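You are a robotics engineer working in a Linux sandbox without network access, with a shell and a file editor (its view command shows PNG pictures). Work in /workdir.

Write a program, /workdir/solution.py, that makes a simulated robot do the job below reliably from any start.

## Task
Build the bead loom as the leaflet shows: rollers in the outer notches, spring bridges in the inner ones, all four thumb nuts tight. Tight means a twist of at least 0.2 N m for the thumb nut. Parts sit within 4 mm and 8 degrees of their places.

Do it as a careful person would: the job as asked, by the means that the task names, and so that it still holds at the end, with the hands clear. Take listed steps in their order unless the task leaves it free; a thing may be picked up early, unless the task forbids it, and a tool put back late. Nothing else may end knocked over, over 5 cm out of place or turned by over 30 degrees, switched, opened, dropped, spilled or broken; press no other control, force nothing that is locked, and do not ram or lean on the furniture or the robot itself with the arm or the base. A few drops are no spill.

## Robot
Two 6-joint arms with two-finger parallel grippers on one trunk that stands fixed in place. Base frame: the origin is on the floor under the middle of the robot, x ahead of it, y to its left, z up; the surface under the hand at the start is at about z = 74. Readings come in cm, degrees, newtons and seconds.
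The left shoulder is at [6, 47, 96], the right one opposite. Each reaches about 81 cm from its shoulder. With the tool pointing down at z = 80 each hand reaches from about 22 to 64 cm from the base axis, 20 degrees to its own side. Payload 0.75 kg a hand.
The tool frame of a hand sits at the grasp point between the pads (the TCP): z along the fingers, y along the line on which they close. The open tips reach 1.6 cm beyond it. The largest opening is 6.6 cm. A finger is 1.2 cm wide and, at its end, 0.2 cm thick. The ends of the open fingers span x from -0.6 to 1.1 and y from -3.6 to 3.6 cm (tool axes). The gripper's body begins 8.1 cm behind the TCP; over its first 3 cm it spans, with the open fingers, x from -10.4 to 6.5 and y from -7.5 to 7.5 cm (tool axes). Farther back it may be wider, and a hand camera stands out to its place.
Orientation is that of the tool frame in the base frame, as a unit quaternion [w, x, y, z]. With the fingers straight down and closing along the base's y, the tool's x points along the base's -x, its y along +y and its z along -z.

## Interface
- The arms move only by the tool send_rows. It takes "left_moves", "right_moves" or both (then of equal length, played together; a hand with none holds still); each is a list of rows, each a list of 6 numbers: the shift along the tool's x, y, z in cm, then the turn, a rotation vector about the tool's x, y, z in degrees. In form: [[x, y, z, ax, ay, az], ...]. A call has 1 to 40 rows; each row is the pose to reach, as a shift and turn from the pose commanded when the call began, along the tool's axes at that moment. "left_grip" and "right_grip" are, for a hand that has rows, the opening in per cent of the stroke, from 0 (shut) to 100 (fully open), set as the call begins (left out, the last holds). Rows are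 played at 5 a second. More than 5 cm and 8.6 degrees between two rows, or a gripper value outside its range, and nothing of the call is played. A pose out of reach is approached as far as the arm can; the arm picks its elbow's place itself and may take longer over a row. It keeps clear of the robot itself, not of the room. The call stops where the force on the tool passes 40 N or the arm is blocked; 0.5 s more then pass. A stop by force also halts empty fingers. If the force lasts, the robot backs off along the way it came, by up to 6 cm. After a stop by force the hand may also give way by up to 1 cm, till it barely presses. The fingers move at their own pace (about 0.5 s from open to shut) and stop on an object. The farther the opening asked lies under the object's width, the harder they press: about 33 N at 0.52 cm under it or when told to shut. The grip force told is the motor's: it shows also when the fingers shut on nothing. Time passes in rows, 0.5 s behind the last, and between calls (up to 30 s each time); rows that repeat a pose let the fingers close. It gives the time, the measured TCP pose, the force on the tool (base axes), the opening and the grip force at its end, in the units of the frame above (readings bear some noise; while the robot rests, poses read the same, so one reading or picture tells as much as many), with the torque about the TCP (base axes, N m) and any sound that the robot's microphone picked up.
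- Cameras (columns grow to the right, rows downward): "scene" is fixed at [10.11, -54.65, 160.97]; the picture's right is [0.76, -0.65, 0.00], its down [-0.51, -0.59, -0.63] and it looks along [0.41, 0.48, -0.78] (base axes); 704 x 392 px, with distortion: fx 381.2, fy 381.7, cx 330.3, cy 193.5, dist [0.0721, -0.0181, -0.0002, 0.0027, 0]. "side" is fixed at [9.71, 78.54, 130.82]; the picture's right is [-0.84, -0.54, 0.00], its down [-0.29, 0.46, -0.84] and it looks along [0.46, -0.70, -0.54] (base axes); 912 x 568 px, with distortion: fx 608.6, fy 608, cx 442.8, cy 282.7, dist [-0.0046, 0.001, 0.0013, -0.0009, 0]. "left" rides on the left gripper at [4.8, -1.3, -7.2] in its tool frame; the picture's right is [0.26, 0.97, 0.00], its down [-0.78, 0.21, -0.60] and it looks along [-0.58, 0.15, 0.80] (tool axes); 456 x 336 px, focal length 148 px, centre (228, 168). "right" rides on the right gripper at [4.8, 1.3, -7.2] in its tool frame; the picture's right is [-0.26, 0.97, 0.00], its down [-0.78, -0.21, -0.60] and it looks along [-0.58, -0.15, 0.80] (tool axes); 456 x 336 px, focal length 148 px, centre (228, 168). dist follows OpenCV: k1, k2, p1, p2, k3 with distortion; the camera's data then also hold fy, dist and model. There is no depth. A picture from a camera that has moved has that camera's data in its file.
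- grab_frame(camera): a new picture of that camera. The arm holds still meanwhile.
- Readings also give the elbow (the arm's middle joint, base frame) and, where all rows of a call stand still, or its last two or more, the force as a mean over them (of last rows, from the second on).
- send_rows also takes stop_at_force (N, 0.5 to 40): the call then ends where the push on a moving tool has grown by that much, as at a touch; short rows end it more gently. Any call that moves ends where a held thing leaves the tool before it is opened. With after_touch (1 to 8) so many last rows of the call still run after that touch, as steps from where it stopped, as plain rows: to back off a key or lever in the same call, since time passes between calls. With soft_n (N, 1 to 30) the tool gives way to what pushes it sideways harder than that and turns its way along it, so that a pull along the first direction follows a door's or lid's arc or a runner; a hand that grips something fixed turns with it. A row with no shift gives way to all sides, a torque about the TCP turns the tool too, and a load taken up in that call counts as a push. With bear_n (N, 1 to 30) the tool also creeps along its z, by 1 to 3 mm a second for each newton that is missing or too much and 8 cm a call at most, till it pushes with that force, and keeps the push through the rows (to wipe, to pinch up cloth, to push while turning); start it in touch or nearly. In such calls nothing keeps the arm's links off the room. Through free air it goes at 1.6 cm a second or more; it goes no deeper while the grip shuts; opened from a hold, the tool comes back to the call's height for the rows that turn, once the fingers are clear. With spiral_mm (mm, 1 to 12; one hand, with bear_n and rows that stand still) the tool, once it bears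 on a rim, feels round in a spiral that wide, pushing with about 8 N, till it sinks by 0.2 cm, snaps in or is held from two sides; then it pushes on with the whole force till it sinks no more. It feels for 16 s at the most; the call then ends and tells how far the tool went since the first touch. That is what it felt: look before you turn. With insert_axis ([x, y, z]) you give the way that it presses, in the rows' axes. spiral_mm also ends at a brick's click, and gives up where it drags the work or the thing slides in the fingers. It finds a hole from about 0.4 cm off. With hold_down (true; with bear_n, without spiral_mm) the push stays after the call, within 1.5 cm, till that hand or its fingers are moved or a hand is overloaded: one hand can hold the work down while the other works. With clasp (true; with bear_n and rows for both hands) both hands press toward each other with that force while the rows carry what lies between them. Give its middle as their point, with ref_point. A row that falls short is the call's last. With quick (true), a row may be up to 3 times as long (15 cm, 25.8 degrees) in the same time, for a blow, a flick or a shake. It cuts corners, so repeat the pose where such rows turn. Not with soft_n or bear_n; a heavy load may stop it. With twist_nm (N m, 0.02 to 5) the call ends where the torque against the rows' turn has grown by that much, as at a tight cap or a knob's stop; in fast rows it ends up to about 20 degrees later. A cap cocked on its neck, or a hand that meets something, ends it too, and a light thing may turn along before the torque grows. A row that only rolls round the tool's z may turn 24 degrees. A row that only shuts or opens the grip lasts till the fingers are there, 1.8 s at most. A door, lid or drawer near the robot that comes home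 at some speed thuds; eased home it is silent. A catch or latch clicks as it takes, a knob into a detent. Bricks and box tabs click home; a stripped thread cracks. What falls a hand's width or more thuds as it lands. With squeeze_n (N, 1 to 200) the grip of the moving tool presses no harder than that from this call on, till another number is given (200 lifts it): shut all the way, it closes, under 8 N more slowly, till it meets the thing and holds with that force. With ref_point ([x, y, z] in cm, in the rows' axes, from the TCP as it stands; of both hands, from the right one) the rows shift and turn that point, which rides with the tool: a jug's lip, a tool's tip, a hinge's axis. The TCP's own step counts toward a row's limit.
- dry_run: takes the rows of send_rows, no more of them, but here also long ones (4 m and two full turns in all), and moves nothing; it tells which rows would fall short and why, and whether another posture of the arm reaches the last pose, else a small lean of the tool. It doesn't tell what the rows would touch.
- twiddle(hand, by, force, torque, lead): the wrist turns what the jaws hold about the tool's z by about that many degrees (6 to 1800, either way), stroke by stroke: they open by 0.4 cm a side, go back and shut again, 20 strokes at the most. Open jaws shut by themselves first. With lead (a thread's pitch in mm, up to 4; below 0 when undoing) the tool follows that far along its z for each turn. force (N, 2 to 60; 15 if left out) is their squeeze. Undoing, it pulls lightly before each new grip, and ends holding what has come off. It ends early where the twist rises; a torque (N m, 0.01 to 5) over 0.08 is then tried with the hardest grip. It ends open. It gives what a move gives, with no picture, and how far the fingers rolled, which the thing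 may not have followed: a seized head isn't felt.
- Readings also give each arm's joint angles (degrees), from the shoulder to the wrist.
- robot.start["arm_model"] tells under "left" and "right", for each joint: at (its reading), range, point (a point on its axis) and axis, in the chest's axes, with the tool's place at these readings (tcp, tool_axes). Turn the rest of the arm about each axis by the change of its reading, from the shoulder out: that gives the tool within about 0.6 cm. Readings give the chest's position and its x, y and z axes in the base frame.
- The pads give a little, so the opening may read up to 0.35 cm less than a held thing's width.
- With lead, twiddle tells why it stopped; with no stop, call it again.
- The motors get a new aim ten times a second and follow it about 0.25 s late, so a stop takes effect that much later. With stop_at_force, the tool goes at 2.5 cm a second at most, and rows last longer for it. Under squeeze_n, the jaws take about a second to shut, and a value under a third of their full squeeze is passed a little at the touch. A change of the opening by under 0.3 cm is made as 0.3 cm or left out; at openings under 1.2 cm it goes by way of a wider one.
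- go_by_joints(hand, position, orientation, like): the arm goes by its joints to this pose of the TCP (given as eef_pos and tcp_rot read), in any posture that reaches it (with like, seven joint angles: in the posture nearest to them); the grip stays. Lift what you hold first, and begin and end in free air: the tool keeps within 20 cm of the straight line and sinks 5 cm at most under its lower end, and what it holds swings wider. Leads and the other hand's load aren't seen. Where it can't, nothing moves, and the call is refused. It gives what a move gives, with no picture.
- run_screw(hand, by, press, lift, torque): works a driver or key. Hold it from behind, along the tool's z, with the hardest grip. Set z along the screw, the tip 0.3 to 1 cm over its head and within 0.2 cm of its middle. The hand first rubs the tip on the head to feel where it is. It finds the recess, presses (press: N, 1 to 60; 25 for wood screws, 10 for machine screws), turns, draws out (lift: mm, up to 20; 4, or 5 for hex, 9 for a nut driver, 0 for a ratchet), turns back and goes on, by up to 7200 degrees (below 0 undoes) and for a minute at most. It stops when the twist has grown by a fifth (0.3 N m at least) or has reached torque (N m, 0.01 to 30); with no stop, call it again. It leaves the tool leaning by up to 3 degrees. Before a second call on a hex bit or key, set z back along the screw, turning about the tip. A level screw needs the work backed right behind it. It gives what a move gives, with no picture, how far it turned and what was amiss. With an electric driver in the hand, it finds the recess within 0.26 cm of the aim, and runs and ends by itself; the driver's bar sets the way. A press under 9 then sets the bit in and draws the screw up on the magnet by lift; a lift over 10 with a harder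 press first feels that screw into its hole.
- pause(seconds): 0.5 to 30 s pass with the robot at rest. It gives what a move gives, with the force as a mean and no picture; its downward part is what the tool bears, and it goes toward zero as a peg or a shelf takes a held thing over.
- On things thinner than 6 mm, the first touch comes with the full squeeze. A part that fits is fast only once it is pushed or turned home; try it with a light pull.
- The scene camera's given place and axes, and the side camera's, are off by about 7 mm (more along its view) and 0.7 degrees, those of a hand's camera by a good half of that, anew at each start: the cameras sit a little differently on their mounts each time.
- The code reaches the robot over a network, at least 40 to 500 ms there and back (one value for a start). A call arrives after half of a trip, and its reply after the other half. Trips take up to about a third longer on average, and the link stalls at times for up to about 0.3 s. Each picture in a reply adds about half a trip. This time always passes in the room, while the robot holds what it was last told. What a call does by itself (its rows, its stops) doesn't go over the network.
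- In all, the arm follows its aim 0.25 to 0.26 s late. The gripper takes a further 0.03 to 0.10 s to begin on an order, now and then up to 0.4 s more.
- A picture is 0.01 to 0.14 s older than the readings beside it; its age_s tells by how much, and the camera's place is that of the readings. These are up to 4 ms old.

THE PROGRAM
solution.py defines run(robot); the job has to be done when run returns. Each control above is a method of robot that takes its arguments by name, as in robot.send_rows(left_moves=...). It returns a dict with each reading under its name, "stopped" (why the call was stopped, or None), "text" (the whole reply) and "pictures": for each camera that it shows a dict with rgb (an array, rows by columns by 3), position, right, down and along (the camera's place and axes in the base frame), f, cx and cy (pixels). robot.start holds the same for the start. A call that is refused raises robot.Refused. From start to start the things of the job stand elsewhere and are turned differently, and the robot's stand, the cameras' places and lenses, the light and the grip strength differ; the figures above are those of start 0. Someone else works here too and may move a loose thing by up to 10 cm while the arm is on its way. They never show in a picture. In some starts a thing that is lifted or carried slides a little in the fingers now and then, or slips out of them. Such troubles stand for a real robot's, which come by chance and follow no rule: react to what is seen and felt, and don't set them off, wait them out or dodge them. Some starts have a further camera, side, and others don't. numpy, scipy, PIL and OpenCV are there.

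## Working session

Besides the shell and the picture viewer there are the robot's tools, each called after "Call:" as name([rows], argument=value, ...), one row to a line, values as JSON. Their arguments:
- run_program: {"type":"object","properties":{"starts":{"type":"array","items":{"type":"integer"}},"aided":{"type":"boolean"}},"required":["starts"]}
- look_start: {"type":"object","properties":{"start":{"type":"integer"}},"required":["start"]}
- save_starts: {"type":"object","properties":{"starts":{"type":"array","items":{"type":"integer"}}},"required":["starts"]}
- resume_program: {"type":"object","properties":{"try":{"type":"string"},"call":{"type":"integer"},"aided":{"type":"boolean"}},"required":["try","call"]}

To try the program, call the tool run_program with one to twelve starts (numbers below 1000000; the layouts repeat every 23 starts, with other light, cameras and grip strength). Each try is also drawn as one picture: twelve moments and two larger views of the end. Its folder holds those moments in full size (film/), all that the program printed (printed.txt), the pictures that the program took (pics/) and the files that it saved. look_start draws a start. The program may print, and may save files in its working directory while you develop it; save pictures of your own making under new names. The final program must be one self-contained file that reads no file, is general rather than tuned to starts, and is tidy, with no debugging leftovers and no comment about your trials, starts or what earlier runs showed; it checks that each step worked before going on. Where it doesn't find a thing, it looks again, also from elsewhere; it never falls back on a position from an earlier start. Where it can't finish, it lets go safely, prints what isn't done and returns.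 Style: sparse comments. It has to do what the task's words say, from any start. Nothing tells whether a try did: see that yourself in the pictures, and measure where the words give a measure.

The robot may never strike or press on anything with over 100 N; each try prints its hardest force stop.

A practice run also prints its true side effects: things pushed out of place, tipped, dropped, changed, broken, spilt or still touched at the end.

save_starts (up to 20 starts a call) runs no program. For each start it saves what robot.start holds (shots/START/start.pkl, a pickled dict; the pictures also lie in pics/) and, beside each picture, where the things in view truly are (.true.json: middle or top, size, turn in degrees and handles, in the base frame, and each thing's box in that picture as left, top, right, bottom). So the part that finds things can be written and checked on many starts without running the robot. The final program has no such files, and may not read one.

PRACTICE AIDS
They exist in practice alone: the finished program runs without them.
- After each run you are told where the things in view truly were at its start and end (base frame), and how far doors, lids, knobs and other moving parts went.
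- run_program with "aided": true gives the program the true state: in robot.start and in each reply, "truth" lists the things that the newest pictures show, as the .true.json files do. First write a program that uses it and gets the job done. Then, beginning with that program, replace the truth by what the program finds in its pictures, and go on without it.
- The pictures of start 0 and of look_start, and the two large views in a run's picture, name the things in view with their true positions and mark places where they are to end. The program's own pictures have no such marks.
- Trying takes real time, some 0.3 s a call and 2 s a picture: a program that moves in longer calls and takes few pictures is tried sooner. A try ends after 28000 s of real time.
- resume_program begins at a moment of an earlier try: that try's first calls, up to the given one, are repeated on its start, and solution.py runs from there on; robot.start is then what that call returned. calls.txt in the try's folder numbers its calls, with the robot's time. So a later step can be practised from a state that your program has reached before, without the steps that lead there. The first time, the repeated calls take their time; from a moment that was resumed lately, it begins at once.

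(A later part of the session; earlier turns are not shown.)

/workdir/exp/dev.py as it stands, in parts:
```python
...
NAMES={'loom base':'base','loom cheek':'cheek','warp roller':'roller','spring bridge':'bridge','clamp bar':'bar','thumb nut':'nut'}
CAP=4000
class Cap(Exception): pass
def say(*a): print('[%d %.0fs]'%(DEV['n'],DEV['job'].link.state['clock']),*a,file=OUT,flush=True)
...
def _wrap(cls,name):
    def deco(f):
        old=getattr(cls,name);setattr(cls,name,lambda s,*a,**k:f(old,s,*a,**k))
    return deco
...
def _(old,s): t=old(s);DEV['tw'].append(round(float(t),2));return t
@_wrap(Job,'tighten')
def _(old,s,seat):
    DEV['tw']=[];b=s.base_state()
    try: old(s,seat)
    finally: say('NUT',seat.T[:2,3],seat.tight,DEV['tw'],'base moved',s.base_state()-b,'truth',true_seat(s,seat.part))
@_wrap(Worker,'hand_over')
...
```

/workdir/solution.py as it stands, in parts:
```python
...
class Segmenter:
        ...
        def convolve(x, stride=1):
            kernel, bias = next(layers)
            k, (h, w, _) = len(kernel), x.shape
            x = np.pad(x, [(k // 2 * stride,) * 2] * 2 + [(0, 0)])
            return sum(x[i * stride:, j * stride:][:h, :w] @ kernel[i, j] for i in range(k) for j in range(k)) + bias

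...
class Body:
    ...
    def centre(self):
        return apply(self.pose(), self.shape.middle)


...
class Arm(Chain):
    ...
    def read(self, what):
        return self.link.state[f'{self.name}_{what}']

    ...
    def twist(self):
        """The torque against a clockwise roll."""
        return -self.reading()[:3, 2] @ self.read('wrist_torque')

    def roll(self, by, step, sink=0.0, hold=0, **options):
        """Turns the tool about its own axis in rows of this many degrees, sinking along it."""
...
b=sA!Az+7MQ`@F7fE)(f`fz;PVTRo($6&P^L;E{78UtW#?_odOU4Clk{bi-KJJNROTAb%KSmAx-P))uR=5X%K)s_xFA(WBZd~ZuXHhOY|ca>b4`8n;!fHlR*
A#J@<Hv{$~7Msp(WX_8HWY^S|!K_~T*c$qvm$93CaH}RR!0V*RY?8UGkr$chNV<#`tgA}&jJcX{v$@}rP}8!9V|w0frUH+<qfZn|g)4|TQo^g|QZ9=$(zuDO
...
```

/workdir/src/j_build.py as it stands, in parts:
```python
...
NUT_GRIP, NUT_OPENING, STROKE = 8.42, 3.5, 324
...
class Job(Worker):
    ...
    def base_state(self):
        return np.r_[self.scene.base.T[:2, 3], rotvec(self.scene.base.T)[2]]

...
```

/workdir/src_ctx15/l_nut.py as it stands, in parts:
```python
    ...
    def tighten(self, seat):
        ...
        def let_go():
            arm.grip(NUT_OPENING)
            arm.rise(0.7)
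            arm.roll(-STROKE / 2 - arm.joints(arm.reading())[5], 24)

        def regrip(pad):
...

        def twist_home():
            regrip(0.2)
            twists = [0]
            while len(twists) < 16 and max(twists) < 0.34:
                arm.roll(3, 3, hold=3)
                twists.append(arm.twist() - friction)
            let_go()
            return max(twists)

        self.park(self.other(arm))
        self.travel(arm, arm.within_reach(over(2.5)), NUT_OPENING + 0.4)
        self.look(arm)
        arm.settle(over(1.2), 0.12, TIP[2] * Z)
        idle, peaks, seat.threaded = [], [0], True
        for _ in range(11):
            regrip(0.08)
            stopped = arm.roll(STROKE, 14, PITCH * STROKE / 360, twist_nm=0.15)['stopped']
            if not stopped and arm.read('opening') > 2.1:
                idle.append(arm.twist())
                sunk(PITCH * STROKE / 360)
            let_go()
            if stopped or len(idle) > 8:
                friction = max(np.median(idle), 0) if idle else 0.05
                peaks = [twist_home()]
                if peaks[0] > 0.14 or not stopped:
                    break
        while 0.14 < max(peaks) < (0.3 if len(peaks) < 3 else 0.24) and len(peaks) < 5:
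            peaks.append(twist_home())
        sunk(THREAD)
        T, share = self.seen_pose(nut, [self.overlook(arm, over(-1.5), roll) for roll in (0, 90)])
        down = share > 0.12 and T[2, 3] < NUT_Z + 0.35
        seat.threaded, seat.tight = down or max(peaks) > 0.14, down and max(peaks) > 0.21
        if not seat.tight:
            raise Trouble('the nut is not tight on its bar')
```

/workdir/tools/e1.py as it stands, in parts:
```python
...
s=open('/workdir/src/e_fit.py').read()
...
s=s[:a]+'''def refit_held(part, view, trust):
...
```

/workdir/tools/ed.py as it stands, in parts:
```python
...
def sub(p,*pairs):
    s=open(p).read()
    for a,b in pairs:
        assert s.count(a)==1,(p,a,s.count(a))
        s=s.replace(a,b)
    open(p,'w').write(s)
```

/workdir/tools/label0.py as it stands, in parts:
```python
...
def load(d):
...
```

```bash
cd /workdir; cat src/h_motion.py; cat src/m_run.py
```

```text
# ---------------------------------------------------------------- moving the arms

class Arm(Chain):
    """Moves the tool to true poses, leading each joint's command through its friction."""

    FRICTION = np.array([0.14, 0.76, 0.3, 0.1, 0.1, 0.1])

    def __init__(self, link, name):
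        super().__init__(link.state, name)
        self.link, self.fix = link, np.zeros(6)
        self.held = self.grasp = self.origin = None
        self.lose_track()

    def read(self, what):
        return self.link.state[f'{self.name}_{what}']

    def reading(self):
        return reading_of(self.link.state, self.name)

    def tool(self):
        T = self.true(self.reading())
        return screw(T, self.fix, T[:3, 3])

    def wanted(self, T):
        return self.aim(screw(T, -self.fix, T[:3, 3]))

    def home(self):
        return pose([32, 40 * self.side, 98], downward(0))

    def within_reach(self, T):
        toward = unit((self.shoulder - T[:3, 3]) * [1, 1, 0])
        for _ in range(80):
            q = self.joints(self.wanted(T))
            if q[4] > self.LIMITS[1, 4] + 4:
                T = screw(T, np.r_[0 * Z, np.cross(Z, toward)], apply(T, TIP))
            elif q[2] < self.LIMITS[0, 2] - 4:
                T = shifted(T, 0.25 * toward)
            else:
                break
        return T

    def error(self, T, point=TIP):
        return apply(self.tool(), point) - apply(T, point)

    def settle(self, T, across, point=TIP, tries=3, upward=0.25):
        """Goes to a pose, and again till this point of the tool is that near its place."""
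        for _ in range(tries):
            self.go(T, pace=1.0, hold=0)
            error = self.error(T, point)
            if np.hypot(*error[:2]) < across and abs(error[2]) < upward:
                break

    def ease(self):
        """Takes the lead out of the command, so that the joints don't creep on."""
        self.lead = np.zeros(6)
        self.link.play({self: [self.reading()] * 2}, hold=0, free=False)

    def rise(self, height, pace=1.5, **options):
        self.go(self.within_reach(shifted(self.tool(), height * Z)), pace=pace, hold=0, **options)

    def grip(self, opening):
        self.stay(1, **self.jaws(opening))

    def loosen(self, play):
        """Opens a grasp; in a cheek's notches only a little, lest the fingers' backs hold it."""
        self.grip(self.read('opening') + (0.45 if self.grasp.width == TOOTH else play))

    def jaws(self, opening):
        return {} if opening is None else {self.name + '_grip': float(np.clip(100 * opening / OPEN, 0, 100))}

    def stay(self, rows, **options):
        reply = self.link.call('send_rows', **{self.name + '_moves': [[0.0] * 6] * rows}, **options)
        if reply['stopped'] or 'bear_n' in options:
            self.lose_track()
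        return reply

    def twist(self):
        """The torque against a clockwise roll."""
        return -self.reading()[:3, 2] @ self.read('wrist_torque')

    def roll(self, by, step, sink=0.0, hold=0, **options):
        """Turns the tool about its own axis in rows of this many degrees, sinking along it."""
        n = int(abs(by) / step) + 1
        rows = [[0, 0, float(sink * t), 0, 0, float(by * t)] for t in np.minimum(np.arange(1, n + hold + 1) / n, 1)]
        reply = self.link.call('send_rows', **{self.name + '_moves': rows}, **options)
        self.command = self.joints(self.forward(self.command) @ pose(sink * Z, rot(Z * by)))
        if reply['stopped']:
            self.lose_track()
        return reply

    def line(self, A, B, pace):
        """Poses from A to B, easing in and out, with the wrist rolling the way that it can."""
        first, last = self.joints(A)[5], self.joints(B)[5]
        span = max(np.linalg.norm(B[:3, 3] - A[:3, 3]) / pace, angle(A[:3, 2], B[:3, 2]) / 6, abs(last - first) / 6)
        n = int(span + 1) + 2 * (span > 2)
        speed = np.minimum(np.minimum(np.arange(n), np.arange(n)[::-1]) + 1, 3)
        poses = [A]
        for t in np.cumsum(speed) / speed.sum():
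            T = (1 - t) * A + t * B
            T = pose(T[:3, 3], frame(poses[-1][:3, 1], T[:3, 2]))
            roll = (1 - t) * first + t * last - self.joints(T)[5]
            poses.append(T @ pose(R=rot(Z * roll)))
        return poses[1:]

    def go(self, *targets, pace=3.5, grip=None, **options):
        """Goes through these true poses in straight lines."""
        path = [self.reading()]
        for T in targets:
            path += self.line(path[-1], self.wanted(T), pace)
        self.link.play({self: path}, **self.jaws(grip), **options)

    def commands(self, path):
        """The joint commands that take the arm along these readings."""
        q, out = self.joints(np.array(path)), [self.command]
        for before, want in zip(q, q[1:]):
            self.lead = np.clip(self.lead + (want - before) * self.FRICTION / 0.1, -self.FRICTION, self.FRICTION)
            step = want + self.lead + self.sag - out[-1]
            shift, turn = gap(self.forward(out[-1]), self.forward(out[-1] + step))
            n = int(max(shift / 4.6, turn / 8.0)) + 1
            out += list(out[-1] + np.outer(np.arange(1, n + 1) / n, step))
        return out

    def arrive(self, origin, command, free):
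        """Learns from where the arm has come to rest how its joints stick and, in free air, how they sag."""
        now, before = self.joints(self.reading()), self.joints(origin)
        rest, way = command - self.sag - now, now - before
        moved = (np.abs(self.lead) == self.FRICTION) & ((np.abs(way) > 1) | (way * np.sign(self.lead) > 0.12))
        self.command, self.lead = command, np.where(moved, self.lead, np.clip(rest, -self.FRICTION, self.FRICTION))
        if free:
            gain = 1.0 if self.lost or np.abs(way).max() > 12 else 0.45
            sag = self.sag + gain * (rest - self.lead)
            self.sag, self.lost = np.clip(sag, -3, 3), False
            self.command = command + self.sag - sag

    def lags(self, command, slack):
        shift, turn = gap(self.forward(command - self.sag - self.lead), self.reading())
        return max(shift, turn / 2.5) > slack

    def lose_track(self):
        """After a call in which the robot chose the command itself."""
        self.command, self.lead, self.sag, self.lost = self.joints(self.reading()), np.zeros(6), np.zeros(6), True


class Link:
    """The robot, with its latest readings."""

    def __init__(self, robot):
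        self.robot, self.state = robot, dict(robot.start)

    def call(self, control, **arguments):
        try:
            reply = getattr(self.robot, control)(**arguments)
        except self.robot.Refused as refusal:
            raise Trouble(f'the robot refused a call: {refusal}') from refusal
        self.state.update(reply)
        return reply

    def play(self, paths, hold=1, free=True, **options):
        """Takes each arm along its path of readings; free says that the tools end touching nothing."""
        courses = {arm: arm.commands(path) for arm, path in paths.items()}
        length = max(map(len, courses.values())) + hold
        for i in range(0, length - 1, 40):
            for arm, course in courses.items():
                origin, *poses = map(arm.forward, (course + course[-1:] * length)[:length][i:i + 41])
                steps = [inv(origin) @ T for T in poses]
                options[arm.name + '_moves'] = [np.r_[T[:3, 3], rotvec(T)].tolist() for T in steps]
            reply = self.call('send_rows', **options)
            slack = 1.3 if 'out of reach' in reply['text'] else 3.0 if free else np.inf
            if reply['stopped'] or any(arm.lags(course[:i + 41][-1], slack) for arm, course in courses.items()):
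                for arm in paths:
                    arm.lose_track()
                if 'stop_at_force' in options:
                    return
                raise Trouble('the hand did not get there: ' + (reply['stopped'] or 'it fell short'))
        for arm, path in paths.items():
            arm.arrive(path[0], courses[arm][-1], free)

    # ---- the whole job

    def next_seat(self):
        return next((s for s in self.seats if not s.part or s.kind == 'nut' and not s.tight), None)

    def uncovered(self, seat):
        """Whether no part of a later step lies on this seat's part."""
        near = [s for s in self.seats if np.hypot(*(s.T - seat.T)[:2, 3]) < 6]
        return not any(s.part and s.kind in COVERS[seat.kind] for s in near)

    def review(self):
        """Surveys the table anew, checks the parts that can still be taken out, and seeks lost ones on their seats."""
        self.survey()
        scene, kind = self.scene, self.next_seat().kind
        for seat in self.seats:
            views = nearest_views(scene.views, apply(scene.base.T, seat.T[:3, 3]), 3)
            if seat.part and self.uncovered(seat) and not seat.tight:
                self.check_seat(seat, views)
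            elif seat in self.open_seats(kind) and scene.lacks(kind):
                seat.part = Body(kind, shifted(seat.T, seat.rest * Z), scene.base)
                scene.parts.append(seat.part)
                self.check_seat(seat, views, 0.5)

    def free_hand(self, arm, blindly):
        """Puts down what a hand holds, and lifts the hand clear."""
        part = arm.held
        if part and blindly:
            arm.rise(TABLE - part.centre()[2], pace=0.5, free=False, stop_at_force=12)
            self.release(arm)
        elif part:
            arm.rise(np.clip(SAFE + 3 - part.centre()[2], 0, 10))
            self.check_grip(arm)
            places = self.spare_places(arm, part)
            if arm.origin[2, 2] > 0.99 and arm.origin[2, 3] < TABLE + 1:
                places.append(Place(arm.origin, 80))
            for spot in self.scene.free_spots(part.shape.radius + 1, part)[::3]:
                as_held = downward(bearing(spot - arm.shoulder)) @ part.T[:3, :3]
                places.append(Place(self.scene.resting(part.kind, as_held, spot), 400 + 2 * abs(spot[0] - 48)))
            place = best_plan(self.scene, arm, part, places, [])[2]
            if not place:
                raise Trouble(f'there is nowhere to put the {part.kind}')
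            self.set_down(arm, place.T)
        elif arm.read('gripper_force') > 2:
            arm.grip(max(arm.read('opening') + 0.8, 2.5))
        if arm.tool()[2, 3] < SAFE + 1:
            arm.rise(SAFE + 2 - arm.tool()[2, 3])

    def free_hands(self):
        for arm in sorted(self.arms, key=lambda a: bool(a.held)):
            for blindly in (False, False, True, True):
                try:
                    self.free_hand(arm, blindly)
                    self.park(arm)
                    break
                except Trouble as trouble:
                    print('Trying again:', trouble)

    def step(self, seat):
        if not self.base_is_placed() and self.base_moves < 10:
            self.move_base()
        elif seat.part:
            self.tighten(seat)
        else:
            self.fit_part(seat.kind)

    def build(self):
        """Works through the seats in the leaflet's order; after a setback it frees the hands and looks again."""
        setbacks, look_first = collections.Counter(), True
        for _ in range(130):
            seat, progress = self.next_seat(), sum(bool(s.part) + s.tight for s in self.seats)
            if not seat or setbacks[progress] > 8:
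                break
            try:
                if look_first:
                    self.review()
                    look_first = False
                else:
                    self.step(seat)
                    look_first = seat.kind == 'bar' and not self.open_seats('bar')
            except (Trouble, ValueError) as trouble:
                print('Trying again:', trouble)
                setbacks[progress] += 1
                look_first = True
                self.free_hands()

    def report(self):
        missing = collections.Counter(s.kind for s in self.seats if not s.part)
        left = [f'{n} {kind}(s) not in place' for kind, n in missing.items()]
        loose = sum(s.kind == 'nut' and not s.tight for s in self.seats)
        left += [f'{loose} nut(s) not tight'] * (loose > 0)
        return 'Not done: ' + ', '.join(left) if left else 'The loom is built and all four nuts are tight.'


def run(robot):
    job = Job(robot)
    try:
        job.build()
    finally:
        job.free_hands()
        print(job.report())
```

```bash
cd /workdir/tools; cat > t_force.py <<'E'
import glob,pickle,sys
import numpy as np
out=[]
for d in sorted(glob.glob('../runs/04[345]_*')+glob.glob('../runs/03[56]_*')+glob.glob('../runs/022_*')+glob.glob('../runs/05*_*')):
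    try: L=pickle.load(open(d+'/log.pkl','rb'))
    except Exception as e: continue
    f=[[e['state'][s+'_gripper_force'] for e in L if e['state'][s+'_gripper_force']>10] for s in('left','right')]
    out.append(([round(float(np.median(x)),1) for x in f],d[8:]))
for o in sorted(out)[:22]: print(o)
E
python3 t_force.py 2>/dev/null; cd ..; grep -n "STROKE\|NUT_GRIP\|NUT_OPENING\|NUT_Z\|THREAD\|PITCH" src/[a-k]*.py | head; ls runs | tail -5; grep -v "head pan" runs/049_*/dev.txt | head -150
```

```text
([20.0, 19.9], '036_start182')
([21.1, 21.1], '036_start192')
([22.0, 22.0], '043_start216')
([22.9, 23.1], '043_start223')
([23.1, 23.0], '022_start116')
([23.1, 23.1], '022_start136')
([24.0, 24.0], '044_start238')
([24.9, 25.1], '044_start230')
([25.1, 25.1], '043_start222')
([25.9, 26.0], '044_start233')
([26.1, 26.1], '035_start151')
([26.1, 26.1], '036_start181')
([26.9, 27.1], '036_start171')
([27.0, 27.0], '043_start219')
([27.1, 27.2], '036_start164')
([28.0, 28.0], '044_start241')
([30.1, 30.0], '043_start211')
([30.9, 31.0], '036_start169')
([31.0, 30.9], '043_start221')
([31.0, 31.0], '043_start226')
([32.0, 31.9], '036_start167')
([32.0, 31.9], '044_start250')
src/j_build.py:7:NUT_Z = BAR_Z + 1.1
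src/j_build.py:11:           'nut': [(STUD_TOP - NUT_Z, 0)]}
src/j_build.py:16:THREAD, PITCH = 0.63, 0.1
src/j_build.py:17:NUT_GRIP, NUT_OPENING, STROKE = 8.42, 3.5, 324
src/j_build.py:26:        self.kind, self.hurdles, self.rest = kind, HURDLES[kind], THREAD * (kind == 'nut')
src/j_build.py:36:            + [Seat('nut', x, y, NUT_Z) for x, y, _ in STUDS])
045_start1011
046_start230
047_start230
048_start230
049_start230
[1133 1952s] {'name': 'thumb nut', 'centre': [32.4, -10.3, 82.3], 'size': [2.6, 2.6, 1.4], 'yaw': -136.0, 'tilt': 0, 'foot_top_z': [81.6, 83.0]}
[1134 1952s] truth (146.0, 82.9, -99.0)
[1142 1967s] truth (181.0, 82.8, -99.0)
[1151 1983s] truth (218.0, 82.7, -99.0)
[1160 1999s] truth (262.0, 82.6, -99.0)
[1169 2015s] truth (295.0, 82.5, -99.0)
[1178 2031s] truth (329.0, 82.4, -99.0)
[1187 2049s] truth (5.0, 82.3, -99.0)
[1191 2057s]   > send_rows {'twist_nm': 0.15} | stopped in row 18 (left hand): the torque grew by the amount asked; the commanded pose is now the measured one
[1209 2085s] truth (185.0, 82.3, -98.0)
[1213 2090s]    q -159.6 T 0.02 open 2.47
[1214 2092s]    q -156.5 T 0.01 open 2.47
[1215 2094s]    q -154.0 T 0.06 open 2.47
[1216 2096s]    q -150.4 T 0.03 open 2.47
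[1217 2097s]    q -147.6 T 0.02 open 2.47
[1218 2099s]    q -144.7 T 0.02 open 2.47
[1219 2101s]    q -141.4 T 0.08 open 2.47
[1220 2103s]    q -139.1 T 0.03 open 2.47
[1221 2105s]    q -136.1 T 0.09 open 2.47
[1222 2106s]    q -132.3 T 0.00 open 2.43
[1223 2108s]    q -129.8 T 0.06 open 2.43
[1224 2110s]    q -126.8 T 0.08 open 2.43
[1225 2112s]    q -123.9 T 0.10 open 2.43
[1226 2114s]    q -121.4 T 0.19 open 2.43
[1227 2122s]    q -119.8 T 0.09 open 2.43
[1228 2124s]    q -116.9 T 0.14 open 2.43
[1229 2126s]    q -114.6 T 0.23 open 2.43
[1230 2126s]       truth 1 (150.0, 82.3, -98.0)
[1231 2135s]    q -112.4 T 0.18 open 2.43
[1232 2144s]    q -111.2 T 0.17 open 2.43
[1233 2145s]    q -109.0 T 0.29 open 2.43
[1234 2154s]    q -106.9 T 0.25 open 2.43
[1235 2163s]    q -105.4 T 0.18 open 2.43
[1236 2163s]       truth 5 (143.0, 82.3, -98.0)
[1237 2172s]    q -103.8 T 0.18 open 2.47
[1238 2181s]    q -102.5 T 0.22 open 2.47
[1239 2190s]    q -100.9 T 0.26 open 2.43
[1240 2198s]    q -99.2 T 0.24 open 2.47
[1241 2198s]       truth 9 (138.0, 82.3, -98.0)
[1242 2208s]    q -98.1 T 0.23 open 2.47
[1243 2216s]    q -96.1 T 0.23 open 2.47
[1244 2225s]    q -95.0 T 0.26 open 2.47
[1245 2234s]    q -93.3 T 0.25 open 2.47
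[1246 2234s]       truth 13 (134.0, 82.3, -98.0)
[1247 2243s]    q -91.9 T 0.21 open 2.47
[1248 2243s] HOLD (0.2, 1.5) q -91.91 T0 0.21 T 0.208 open 2.47 (133.0, 82.3, -98.0)
[1306 2351s] truth (139.0, 82.3, -98.0)
[1310 2356s]    q -161.0 T 0.24 open 2.43
[1311 2365s]    q -159.3 T 0.29 open 2.43
[1312 2365s]       truth 1 (137.0, 82.3, -98.0)
[1313 2374s]    q -157.8 T 0.27 open 2.47
[1314 2383s]    q -156.4 T 0.23 open 2.47
[1315 2392s]    q -154.8 T 0.25 open 2.47
[1316 2400s]    q -153.1 T 0.28 open 2.47
[1317 2400s]       truth 5 (132.0, 82.3, -98.0)
[1318 2410s]    q -151.9 T 0.25 open 2.47
[1319 2418s]    q -150.4 T 0.24 open 2.47
[1320 2427s]    q -148.5 T 0.27 open 2.47
[1321 2436s]    q -147.4 T 0.25 open 2.47
[1322 2436s]       truth 9 (128.0, 82.3, -98.0)
[1323 2445s]    q -145.7 T 0.26 open 2.47
[1324 2454s]    q -144.0 T 0.19 open 2.51
[1325 2462s]    q -142.9 T 0.26 open 2.51
[1326 2471s]    q -141.2 T 0.23 open 2.51
[1327 2471s]       truth 13 (126.0, 82.3, -98.0)
[1328 2480s]    q -139.4 T 0.21 open 2.51
[1329 2480s] HOLD (0.3, 1.5) q -139.39 T0 0.21 T 0.207 open 2.51 (125.0, 82.3, -98.0)
[1393 2593s] truth (131.0, 82.3, -98.0)
[1398 2599s]    q -160.1 T 0.12 open 2.43
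[1399 2601s]    q -158.0 T 0.22 open 2.43
[1400 2610s]    q -157.1 T 0.19 open 2.43
[1401 2610s]       truth 1 (131.0, 82.3, -98.0)
[1402 2619s]    q -156.4 T 0.19 open 2.43
[1403 2627s]    q -155.4 T 0.17 open 2.43
[1404 2636s]    q -154.5 T 0.27 open 2.43
[1405 2645s]    q -153.9 T 0.19 open 2.43
[1406 2645s]       truth 5 (129.0, 82.3, -98.0)
[1407 2654s]    q -153.1 T 0.26 open 2.43
[1408 2663s]    q -152.3 T 0.22 open 2.43
[1409 2672s]    q -151.6 T 0.21 open 2.43
[1410 2680s]    q -150.8 T 0.29 open 2.43
[1411 2680s]       truth 9 (128.0, 82.3, -98.0)
[1412 2689s]    q -150.1 T 0.27 open 2.43
[1413 2698s]    q -149.4 T 0.20 open 2.43
[1414 2707s]    q -148.6 T 0.22 open 2.43
[1415 2716s]    q -147.8 T 0.24 open 2.43
[1416 2716s]       truth 13 (125.0, 82.3, -98.0)
[1417 2725s]    q -147.0 T 0.24 open 2.47
[1418 2725s] HOLD (0.2, 0.8) q -146.96 T0 0.24 T 0.237 open 2.47 (125.0, 82.3, -98.0)
[1476 2831s] truth (131.0, 82.3, -98.0)
[1480 2836s]    q -160.7 T 0.14 open 2.43
[1481 2838s]    q -157.9 T 0.19 open 2.43
[1482 2847s]    q -157.0 T 0.20 open 2.43
[1483 2847s]       truth 1 (131.0, 82.3, -98.0)
[1484 2856s]    q -156.3 T 0.18 open 2.43
[1485 2865s]    q -155.4 T 0.24 open 2.43
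[1486 2874s]    q -154.7 T 0.25 open 2.43
[1487 2882s]    q -154.0 T 0.27 open 2.43
[1488 2882s]       truth 5 (129.0, 82.3, -98.0)
[1489 2891s]    q -153.3 T 0.19 open 2.43
[1490 2900s]    q -152.3 T 0.21 open 2.43
[1491 2909s]    q -151.7 T 0.20 open 2.43
[1492 2918s]    q -150.9 T 0.26 open 2.43
[1493 2918s]       truth 9 (127.0, 82.3, -98.0)
[1494 2927s]    q -150.2 T 0.25 open 2.43
[1495 2935s]    q -149.4 T 0.27 open 2.43
[1496 2944s]    q -148.6 T 0.22 open 2.43
[1497 2953s]    q -148.0 T 0.27 open 2.43
[1498 2953s]       truth 13 (125.0, 82.3, -98.0)
[1499 2962s]    q -147.1 T 0.26 open 2.43
[1500 2962s] HOLD (0.3, 0.8) q -147.11 T0 0.26 T 0.264 open 2.43 (125.0, 82.3, -98.0)
```

```bash
cd /workdir; grep -v "head pan" runs/048_*/dev.txt | cut -c1-330 | head -70; grep NUT runs/036_start182/dev.txt runs/043_start216/dev.txt | cut -c1-700
```

```text
[1134 1953s] {'name': 'thumb nut', 'centre': [32.4, -10.3, 82.3], 'size': [2.6, 2.6, 1.4], 'yaw': -136.0, 'tilt': 0, 'foot_top_z': [81.6, 83.0]}
[1135 1953s] truth (146.0, 82.9, -99.0)
[1145 1970s] truth (181.0, 82.8, -99.0)
[1154 1986s] truth (218.0, 82.7, -99.0)
[1162 2000s] truth (261.0, 82.6, -99.0)
[1171 2017s] truth (295.0, 82.5, -99.0)
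[1179 2032s] truth (329.0, 82.4, -99.0)
[1188 2048s] truth (5.0, 82.3, -99.0)
[1192 2056s]   > send_rows {'twist_nm': 0.15} | stopped in row 18 (left hand): the torque grew by the amount asked; the commanded pose is now the measured one
[1210 2076s] truth (163.0, 82.3, -99.0)
[1215 2086s] SPIN (70, 3, 0.3) q -93.06 T0 0.09 T 0.088 open 2.43 (143.0, 82.3, -99.0)
[1219 2089s] truth (144.0, 82.3, -99.0)
[1225 2098s] SPIN (70, 3, 0.3) q -114.27 T0 0.08 T 0.081 open 2.43 (142.0, 82.3, -98.0)
[1241 2116s] truth (161.0, 82.3, -98.0)
[1248 2124s] SPIN (70, 7, 0.3) q -92.76 T0 0.05 T 0.048 open 2.39 (142.0, 82.3, -98.0)
[1252 2128s] truth (142.0, 82.3, -98.0)
[1258 2135s] SPIN (70, 7, 0.3) q -114.22 T0 0.00 T 0.001 open 2.43 (143.0, 82.3, -98.0)
[1276 2155s] truth (160.0, 82.3, -98.0)
[1283 2162s] SPIN (70, 14, 0.3) q -92.37 T0 0.09 T 0.088 open 2.28 (142.0, 82.3, -97.0)
[1287 2166s] truth (142.0, 82.3, -97.0)
[1295 2174s] SPIN (70, 14, 0.3) q -114.51 T0 0.04 T 0.042 open 0.0 (142.0, 82.3, -97.0)
[1310 2191s] truth (159.0, 82.3, -97.0)
[1315 2196s] SPIN (72, 24, 0.3) q -90.59 T0 0.04 T 0.044 open 2.43 (141.0, 82.3, -97.0)
[1319 2200s] truth (141.0, 82.3, -97.0)
[1324 2205s] SPIN (72, 24, 0.3) q -114.81 T0 0.03 T 0.030 open 2.47 (141.0, 82.3, -97.0)
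[1340 2222s] truth (158.0, 82.3, -97.0)
[1346 2236s] SPIN (70, 1.8, 0.3) q -92.24 T0 0.08 T 0.078 open 2.28 (143.0, 82.3, -96.0)
[1350 2240s] truth (143.0, 82.3, -96.0)
[1356 2250s] SPIN (70, 1.8, 0.3) q -114.68 T0 0.13 T 0.126 open 2.43 (143.0, 82.3, -96.0)
[1374 2270s] truth (157.0, 82.3, -96.0)
[1379 2293s]   > twiddle {'hand': 'left', 'by': 90, 'force': 60, 'torque': 0.35} | fingers rolled: 61.0 / strokes: 2 / stopped: the grip shut on nothing
[1380 2293s] TWIDDLE q -84.23 T0 -0.03 T -0.028 open 0.0 (143.0, 82.3, -92.0)
[1381 2295s]   > twiddle {'hand': 'left', 'by': 90, 'force': 60, 'torque': 0.35} | fingers rolled: 0.0 / strokes: 0 / stopped: the jaws are shut, and hold nothing
[1382 2295s] TWIDDLE q -84.23 T0 0.03 T 0.032 open 0.0 (143.0, 82.3, -92.0)
runs/036_start182/dev.txt:[803 1317s] NUT [-10.   -4.8] True [0.06, 0.04, 0.0, 0.07, 0.05, 0.03, 0.21, 0.3, 0.22, 0.23, 0.24, 0.15, 0.17, 0.14, 0.04, 0.1, 0.23, 0.3, 0.28, 0.27, 0.2, 0.18, 0.29, 0.28, 0.28, 0.27, 0.22, 0.17, 0.19, 0.1, 0.05, 0.1, 0.19, 0.3, 0.22, 0.25, 0.1, 0.25, 0.24, 0.29, 0.25, 0.23, 0.15, 0.21, 0.13, 0.1, 0.08, 0.1, 0.23, 0.25, 0.29] base moved [-0.33  0.13 -1.71] truth (array([0.03, 9.59, 0.63]), 34.0, 0)
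runs/036_start182/dev.txt:[940 1527s] NUT [-10.    4.8] True [0.01, -0.01, 0.0, 0.03, 0.02, 0.01, 0.21, 0.18, 0.19, 0.13, 0.09, 0.12, 0.08, 0.11, 0.17, 0.28, 0.22, 0.17, 0.13, 0.19, 0.17, 0.21, 0.22, 0.25, 0.16, 0.12, 0.11, 0.09, 0.07, 0.2, 0.26, 0.28, 0.23, 0.2, 0.19, 0.19, 0.22, 0.18, 0.19, 0.14, 0.11, 0.13, 0.13, 0.09, 0.09, 0.1, 0.29, 0.29, 0.24, 0.22, 0.24] base moved [-0.82 -0.38 -1.92] truth (array([-0.05, -0.06,  0.03]), 24.0, 0)
runs/036_start182/dev.txt:[1118 1799s] NUT [10.  -4.8] True [0.02, 0.03, 0.07, 0.04, 0.06, 0.03, 0.13, 0.14, 0.06, 0.09, 0.17, 0.21, 0.28, 0.22, 0.2, 0.16, 0.18, 0.11, 0.14, 0.06, 0.11, 0.14, 0.15, 0.14, 0.06, 0.1, 0.21, 0.28, 0.27, 0.24, 0.18, 0.19, 0.15, 0.16, 0.09, 0.05, 0.18, 0.15, 0.13, 0.08, 0.05, 0.15, 0.2, 0.27, 0.27, 0.21, 0.2, 0.19, 0.13, 0.11, 0.05] base moved [0.05 0.12 0.27] truth (array([ 0.06, -0.01,  0.03]), 16.0, 0)
runs/036_start182/dev.txt:[1257 2009s] NUT [10.   4.8] True [0.0, 0.06, 0.05, 0.06, 0.04, 0.09, 0.12, 0.19, 0.34, 0.26, 0.24, 0.21, 0.14, 0.11, 0.12, 0.06, 0.1, 0.14, 0.22, 0.25, 0.26, 0.07, 0.08, 0.17, 0.26, 0.23, 0.24, 0.2, 0.19, 0.1, 0.08, 0.04, 0.03, 0.13, 0.23, 0.27, 0.1, 0.08, 0.2, 0.26, 0.33, 0.26, 0.21, 0.23, 0.15, 0.15, 0.12, 0.04, 0.12, 0.2, 0.22] base moved [ 0.46  1.39 -3.8 ] truth (array([ 0.04, -0.06,  0.03]), -37.0, 0)
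runs/043_start216/dev.txt:[699 1134s] NUT [-10.   -4.8] True [0.01, 0.02, 0.04, 0.03, 0.07, 0.09, 0.12, 0.09, 0.08, 0.06, 0.12, 0.2, 0.27, 0.25, 0.21, 0.14, 0.16, 0.12, 0.12, 0.16, 0.08, 0.16, 0.13, 0.12, 0.03, 0.09, 0.13, 0.25, 0.33, 0.26, 0.19, 0.19, 0.19, 0.09, 0.15, -0.0, 0.15, 0.18, 0.16, 0.15, 0.06, 0.09, 0.19, 0.27, 0.26, 0.28, 0.17, 0.25, 0.14, 0.07, 0.14] base moved [-0.08  1.36 -2.22] truth (array([0.04, 0.01, 0.03]), 36.0, 0)
runs/043_start216/dev.txt:[869 1388s] NUT [-10.    4.8] True [0.07, 0.01, 0.05, 0.04, 0.02, 0.06, 0.14, 0.12, 0.08, 0.1, 0.15, 0.16, 0.18, 0.22, 0.19, 0.3, 0.27, 0.28, 0.24, 0.18, 0.14, 0.24, 0.25, 0.22, 0.17, 0.16, 0.1, 0.12, 0.07, 0.16, 0.23, 0.34, 0.22, 0.18, 0.2, 0.15, 0.28, 0.25, 0.18, 0.21, 0.21, 0.18, 0.12, 0.04, 0.1, 0.16, 0.26, 0.26, 0.23, 0.21, 0.24] base moved [0.01 0.48 0.38] truth (array([0.01, 0.05, 0.03]), 6.0, 0)
runs/043_start216/dev.txt:[1042 1643s] NUT [10.  -4.8] True [0.02, 0.0, 0.03, 0.05, 0.02, 0.04, 0.07, 0.14, 0.22, 0.28, 0.31, 0.21, 0.28, 0.19, 0.2, 0.09, 0.13, 0.12, 0.16, 0.16, 0.04, 0.14, 0.11, 0.11, 0.12, 0.22, 0.23, 0.27, 0.28, 0.22, 0.19, 0.17, 0.15, 0.08, 0.07, 0.14, 0.22, 0.17, 0.11, 0.05, 0.19, 0.26, 0.3, 0.25, 0.23, 0.22, 0.2, 0.16, 0.13, 0.1, 0.13] base moved [-0.76 -0.43 -2.47] truth (array([-20.06,  -0.01,   0.03]), 36.0, 0)
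runs/043_start216/dev.txt:[1210 1895s] NUT [10.   4.8] True [0.08, -0.02, 0.03, 0.04, 0.03, 0.06, 0.17, 0.16, 0.13, 0.09, 0.08, 0.04, 0.1, 0.19, 0.31, 0.22, 0.22, 0.21, 0.15, 0.18, 0.12, 0.19, 0.19, 0.21, 0.11, 0.09, 0.09, 0.1, 0.15, 0.24, 0.27, 0.27, 0.24, 0.2, 0.16, 0.18, 0.25, 0.28, 0.22, 0.17, 0.14, 0.09, 0.07, 0.1, 0.16, 0.23, 0.3, 0.26, 0.19, 0.21, 0.17] base moved [-0.48 -0.07 -1.92] truth (array([-0.03,  0.05,  0.03]), -13.0, 0)
```

```bash
cd /workdir/tools; cat > s90.py <<'E'
from ed import *
sub('src/l_nut.py',
('''        def twist_home():
            regrip(0.2)
            twists = [0]
            while len(twists) < 16 and max(twists) < 0.34:
                arm.roll(3, 3, hold=3)
                twists.append(arm.twist() - friction)
            let_go()
            return max(twists)
''','''        def firm():
            """Whether the twist has been well over the mark, or as high as the grip gives for many steps."""
            return np.convolve(twists, [1 / 3] * 3).max() > 1.55 * TIGHT or np.sum(np.greater(twists, SNUG)) > 26

        def twist_home():
            """Twists on, slowly while the nut resists, lest the pads slip."""
            regrip(0.25)
            twists.append(0)
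            for _ in range(17):
                if twists[-1] > SNUG:
                    arm.roll(1.5, 0.04)
                else:
                    arm.roll(3, 3, hold=3)
                twists.append(arm.twist() - friction)
                if firm() or arm.read('opening') < 2.1:
                    break
            let_go()
'''),
('idle, peaks, seat.threaded','idle, twists, seat.threaded'),
('''                friction = max(np.median(idle), 0) if idle else 0.05
                peaks = [twist_home()]
                if peaks[0] > 0.14 or not stopped:
                    break
        while 0.14 < max(peaks) < (0.3 if len(peaks) < 3 else 0.24) and len(peaks) < 5:
            peaks.append(twist_home())
''','''                friction, twists = max(np.median(idle), 0) if idle else 0.05, []
                twist_home()
                if max(twists) > SNUG or not stopped:
                    break
        for _ in range(5):
            if max(twists) > SNUG and not firm():
                twist_home()
'''),
('down or max(peaks) > 0.14, down and max(peaks) > 0.21','down or max(twists) > SNUG, down and max(twists) > TIGHT'))
sub('src/j_build.py',('NUT_GRIP, NUT_OPENING, STROKE = 8.42, 3.5, 324\n','NUT_GRIP, NUT_OPENING, STROKE = 8.42, 3.5, 324\nSNUG, TIGHT = 0.14, 0.2\n'))
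sub('exp/dev.py',('CAP=4000','CAP=5500'),
("@_wrap(Job,'tighten')\n","""@_wrap(Arm,'ease')
def _(old,s):
    old(s);seat=DEV.get('seat')
    if seat and DEV['truth']:
        T=DEV['truth'];b=[t for t in T if t['name']=='loom base'];c=[t for t in T if t['name']=='thumb nut' and np.linalg.norm(np.array(t['centre'])-seat.part.centre())<3]
        DEV['tw'].append('y%d'%((c[0]['yaw']-b[0]['yaw'])%360) if b and c else 'y?')
@_wrap(Job,'tighten')
"""),
("DEV['tw']=[];b=s.base_state()","DEV['tw']=[];b=s.base_state();DEV['seat']=seat"),
("    finally: say('NUT',seat.T[:2,3],seat.tight,DEV['tw'],","""    finally:
        DEV['seat']=None;T=DEV['truth'];B=[t for t in T if t['name']=='loom base'];c=[t for t in T if t['name']=='thumb nut' and np.linalg.norm(np.array(t['centre'])-seat.part.centre())<3]
        say('NUT',seat.T[:2,3],seat.tight,' '.join(t if isinstance(t,str) else '%d'%(100*t) for t in DEV['tw']),'end y%d'%((c[0]['yaw']-B[0]['yaw'])%360) if B and c else 'y?',"""))
E
python3 s90.py; cd ..; sed -n 1,90p src/l_nut.py; grep -n "SNUG\|TIGHT" src/*.py | head; ./build.sh exp/dev.py; python3 -m py_compile solution.py
```

```text
    # ---- tightening a nut

    def tighten(self, seat):
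        """Runs a nut down stroke by stroke, then twists it home in small steps."""
        nut, stud = seat.part, seat.T[:3, 3] * [1, 1, 0]
        arm = self.owner(seat)

        def over(height, pad=0.08):
            tips = max(nut.T[2, 3] + 0.75, NUT_GRIP) + height
            T = pose(apply(self.scene.base.T, stud + (tips + TIP[2]) * Z), downward(0))
            return T @ pose(R=rot(Z * (-STROKE / 2 - arm.joints(arm.wanted(T))[5]))) @ pose(-pad * X)

        def sunk(by):
            nut.T = shifted(nut.T, max(-by, NUT_Z - nut.T[2, 3]) * Z)

        def let_go():
            arm.grip(NUT_OPENING)
            arm.rise(0.7)
            arm.roll(-STROKE / 2 - arm.joints(arm.reading())[5], 24)

        def regrip(pad):
            for lower in (0, 0.12, 0.24):
                self.look(arm, need_base=False)
                arm.settle(over(-lower, pad), 0.12, TIP[2] * Z, 4, 0.16)
                arm.ease()
                arm.grip(0)
                if 2.1 < arm.read('opening') < 2.8:
                    return
                sunk(0.2)
                let_go()
            raise Trouble('the fingers did not close on the nut')

        def firm():
            """Whether the twist has been well over the mark, or as high as the grip gives for many steps."""
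            return np.convolve(twists, [1 / 3] * 3).max() > 1.55 * TIGHT or np.sum(np.greater(twists, SNUG)) > 26

        def twist_home():
            """Twists on, slowly while the nut resists, lest the pads slip."""
            regrip(0.25)
            twists.append(0)
            for _ in range(17):
                if twists[-1] > SNUG:
                    arm.roll(1.5, 0.04)
                else:
                    arm.roll(3, 3, hold=3)
                twists.append(arm.twist() - friction)
                if firm() or arm.read('opening') < 2.1:
                    break
            let_go()

        self.park(self.other(arm))
        self.travel(arm, arm.within_reach(over(2.5)), NUT_OPENING + 0.4)
        self.look(arm)
        arm.settle(over(1.2), 0.12, TIP[2] * Z)
        idle, twists, seat.threaded = [], [0], True
        for _ in range(11):
            regrip(0.08)
            stopped = arm.roll(STROKE, 14, PITCH * STROKE / 360, twist_nm=0.15)['stopped']
            if not stopped and arm.read('opening') > 2.1:
                idle.append(arm.twist())
                sunk(PITCH * STROKE / 360)
            let_go()
            if stopped or len(idle) > 8:
                friction, twists = max(np.median(idle), 0) if idle else 0.05, []
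                twist_home()
                if max(twists) > SNUG or not stopped:
                    break
        for _ in range(5):
            if max(twists) > SNUG and not firm():
                twist_home()
        sunk(THREAD)
        T, share = self.seen_pose(nut, [self.overlook(arm, over(-1.5), roll) for roll in (0, 90)])
        down = share > 0.12 and T[2, 3] < NUT_Z + 0.35
        seat.threaded, seat.tight = down or max(twists) > SNUG, down and max(twists) > TIGHT
        if not seat.tight:
            raise Trouble('the nut is not tight on its bar')
src/j_build.py:18:SNUG, TIGHT = 0.14, 0.2
src/l_nut.py:36:            return np.convolve(twists, [1 / 3] * 3).max() > 1.55 * TIGHT or np.sum(np.greater(twists, SNUG)) > 26
src/l_nut.py:43:                if twists[-1] > SNUG:
src/l_nut.py:67:                if max(twists) > SNUG or not stopped:
src/l_nut.py:70:            if max(twists) > SNUG and not firm():
src/l_nut.py:75:        seat.threaded, seat.tight = down or max(twists) > SNUG, down and max(twists) > TIGHT
312559 solution.py
```

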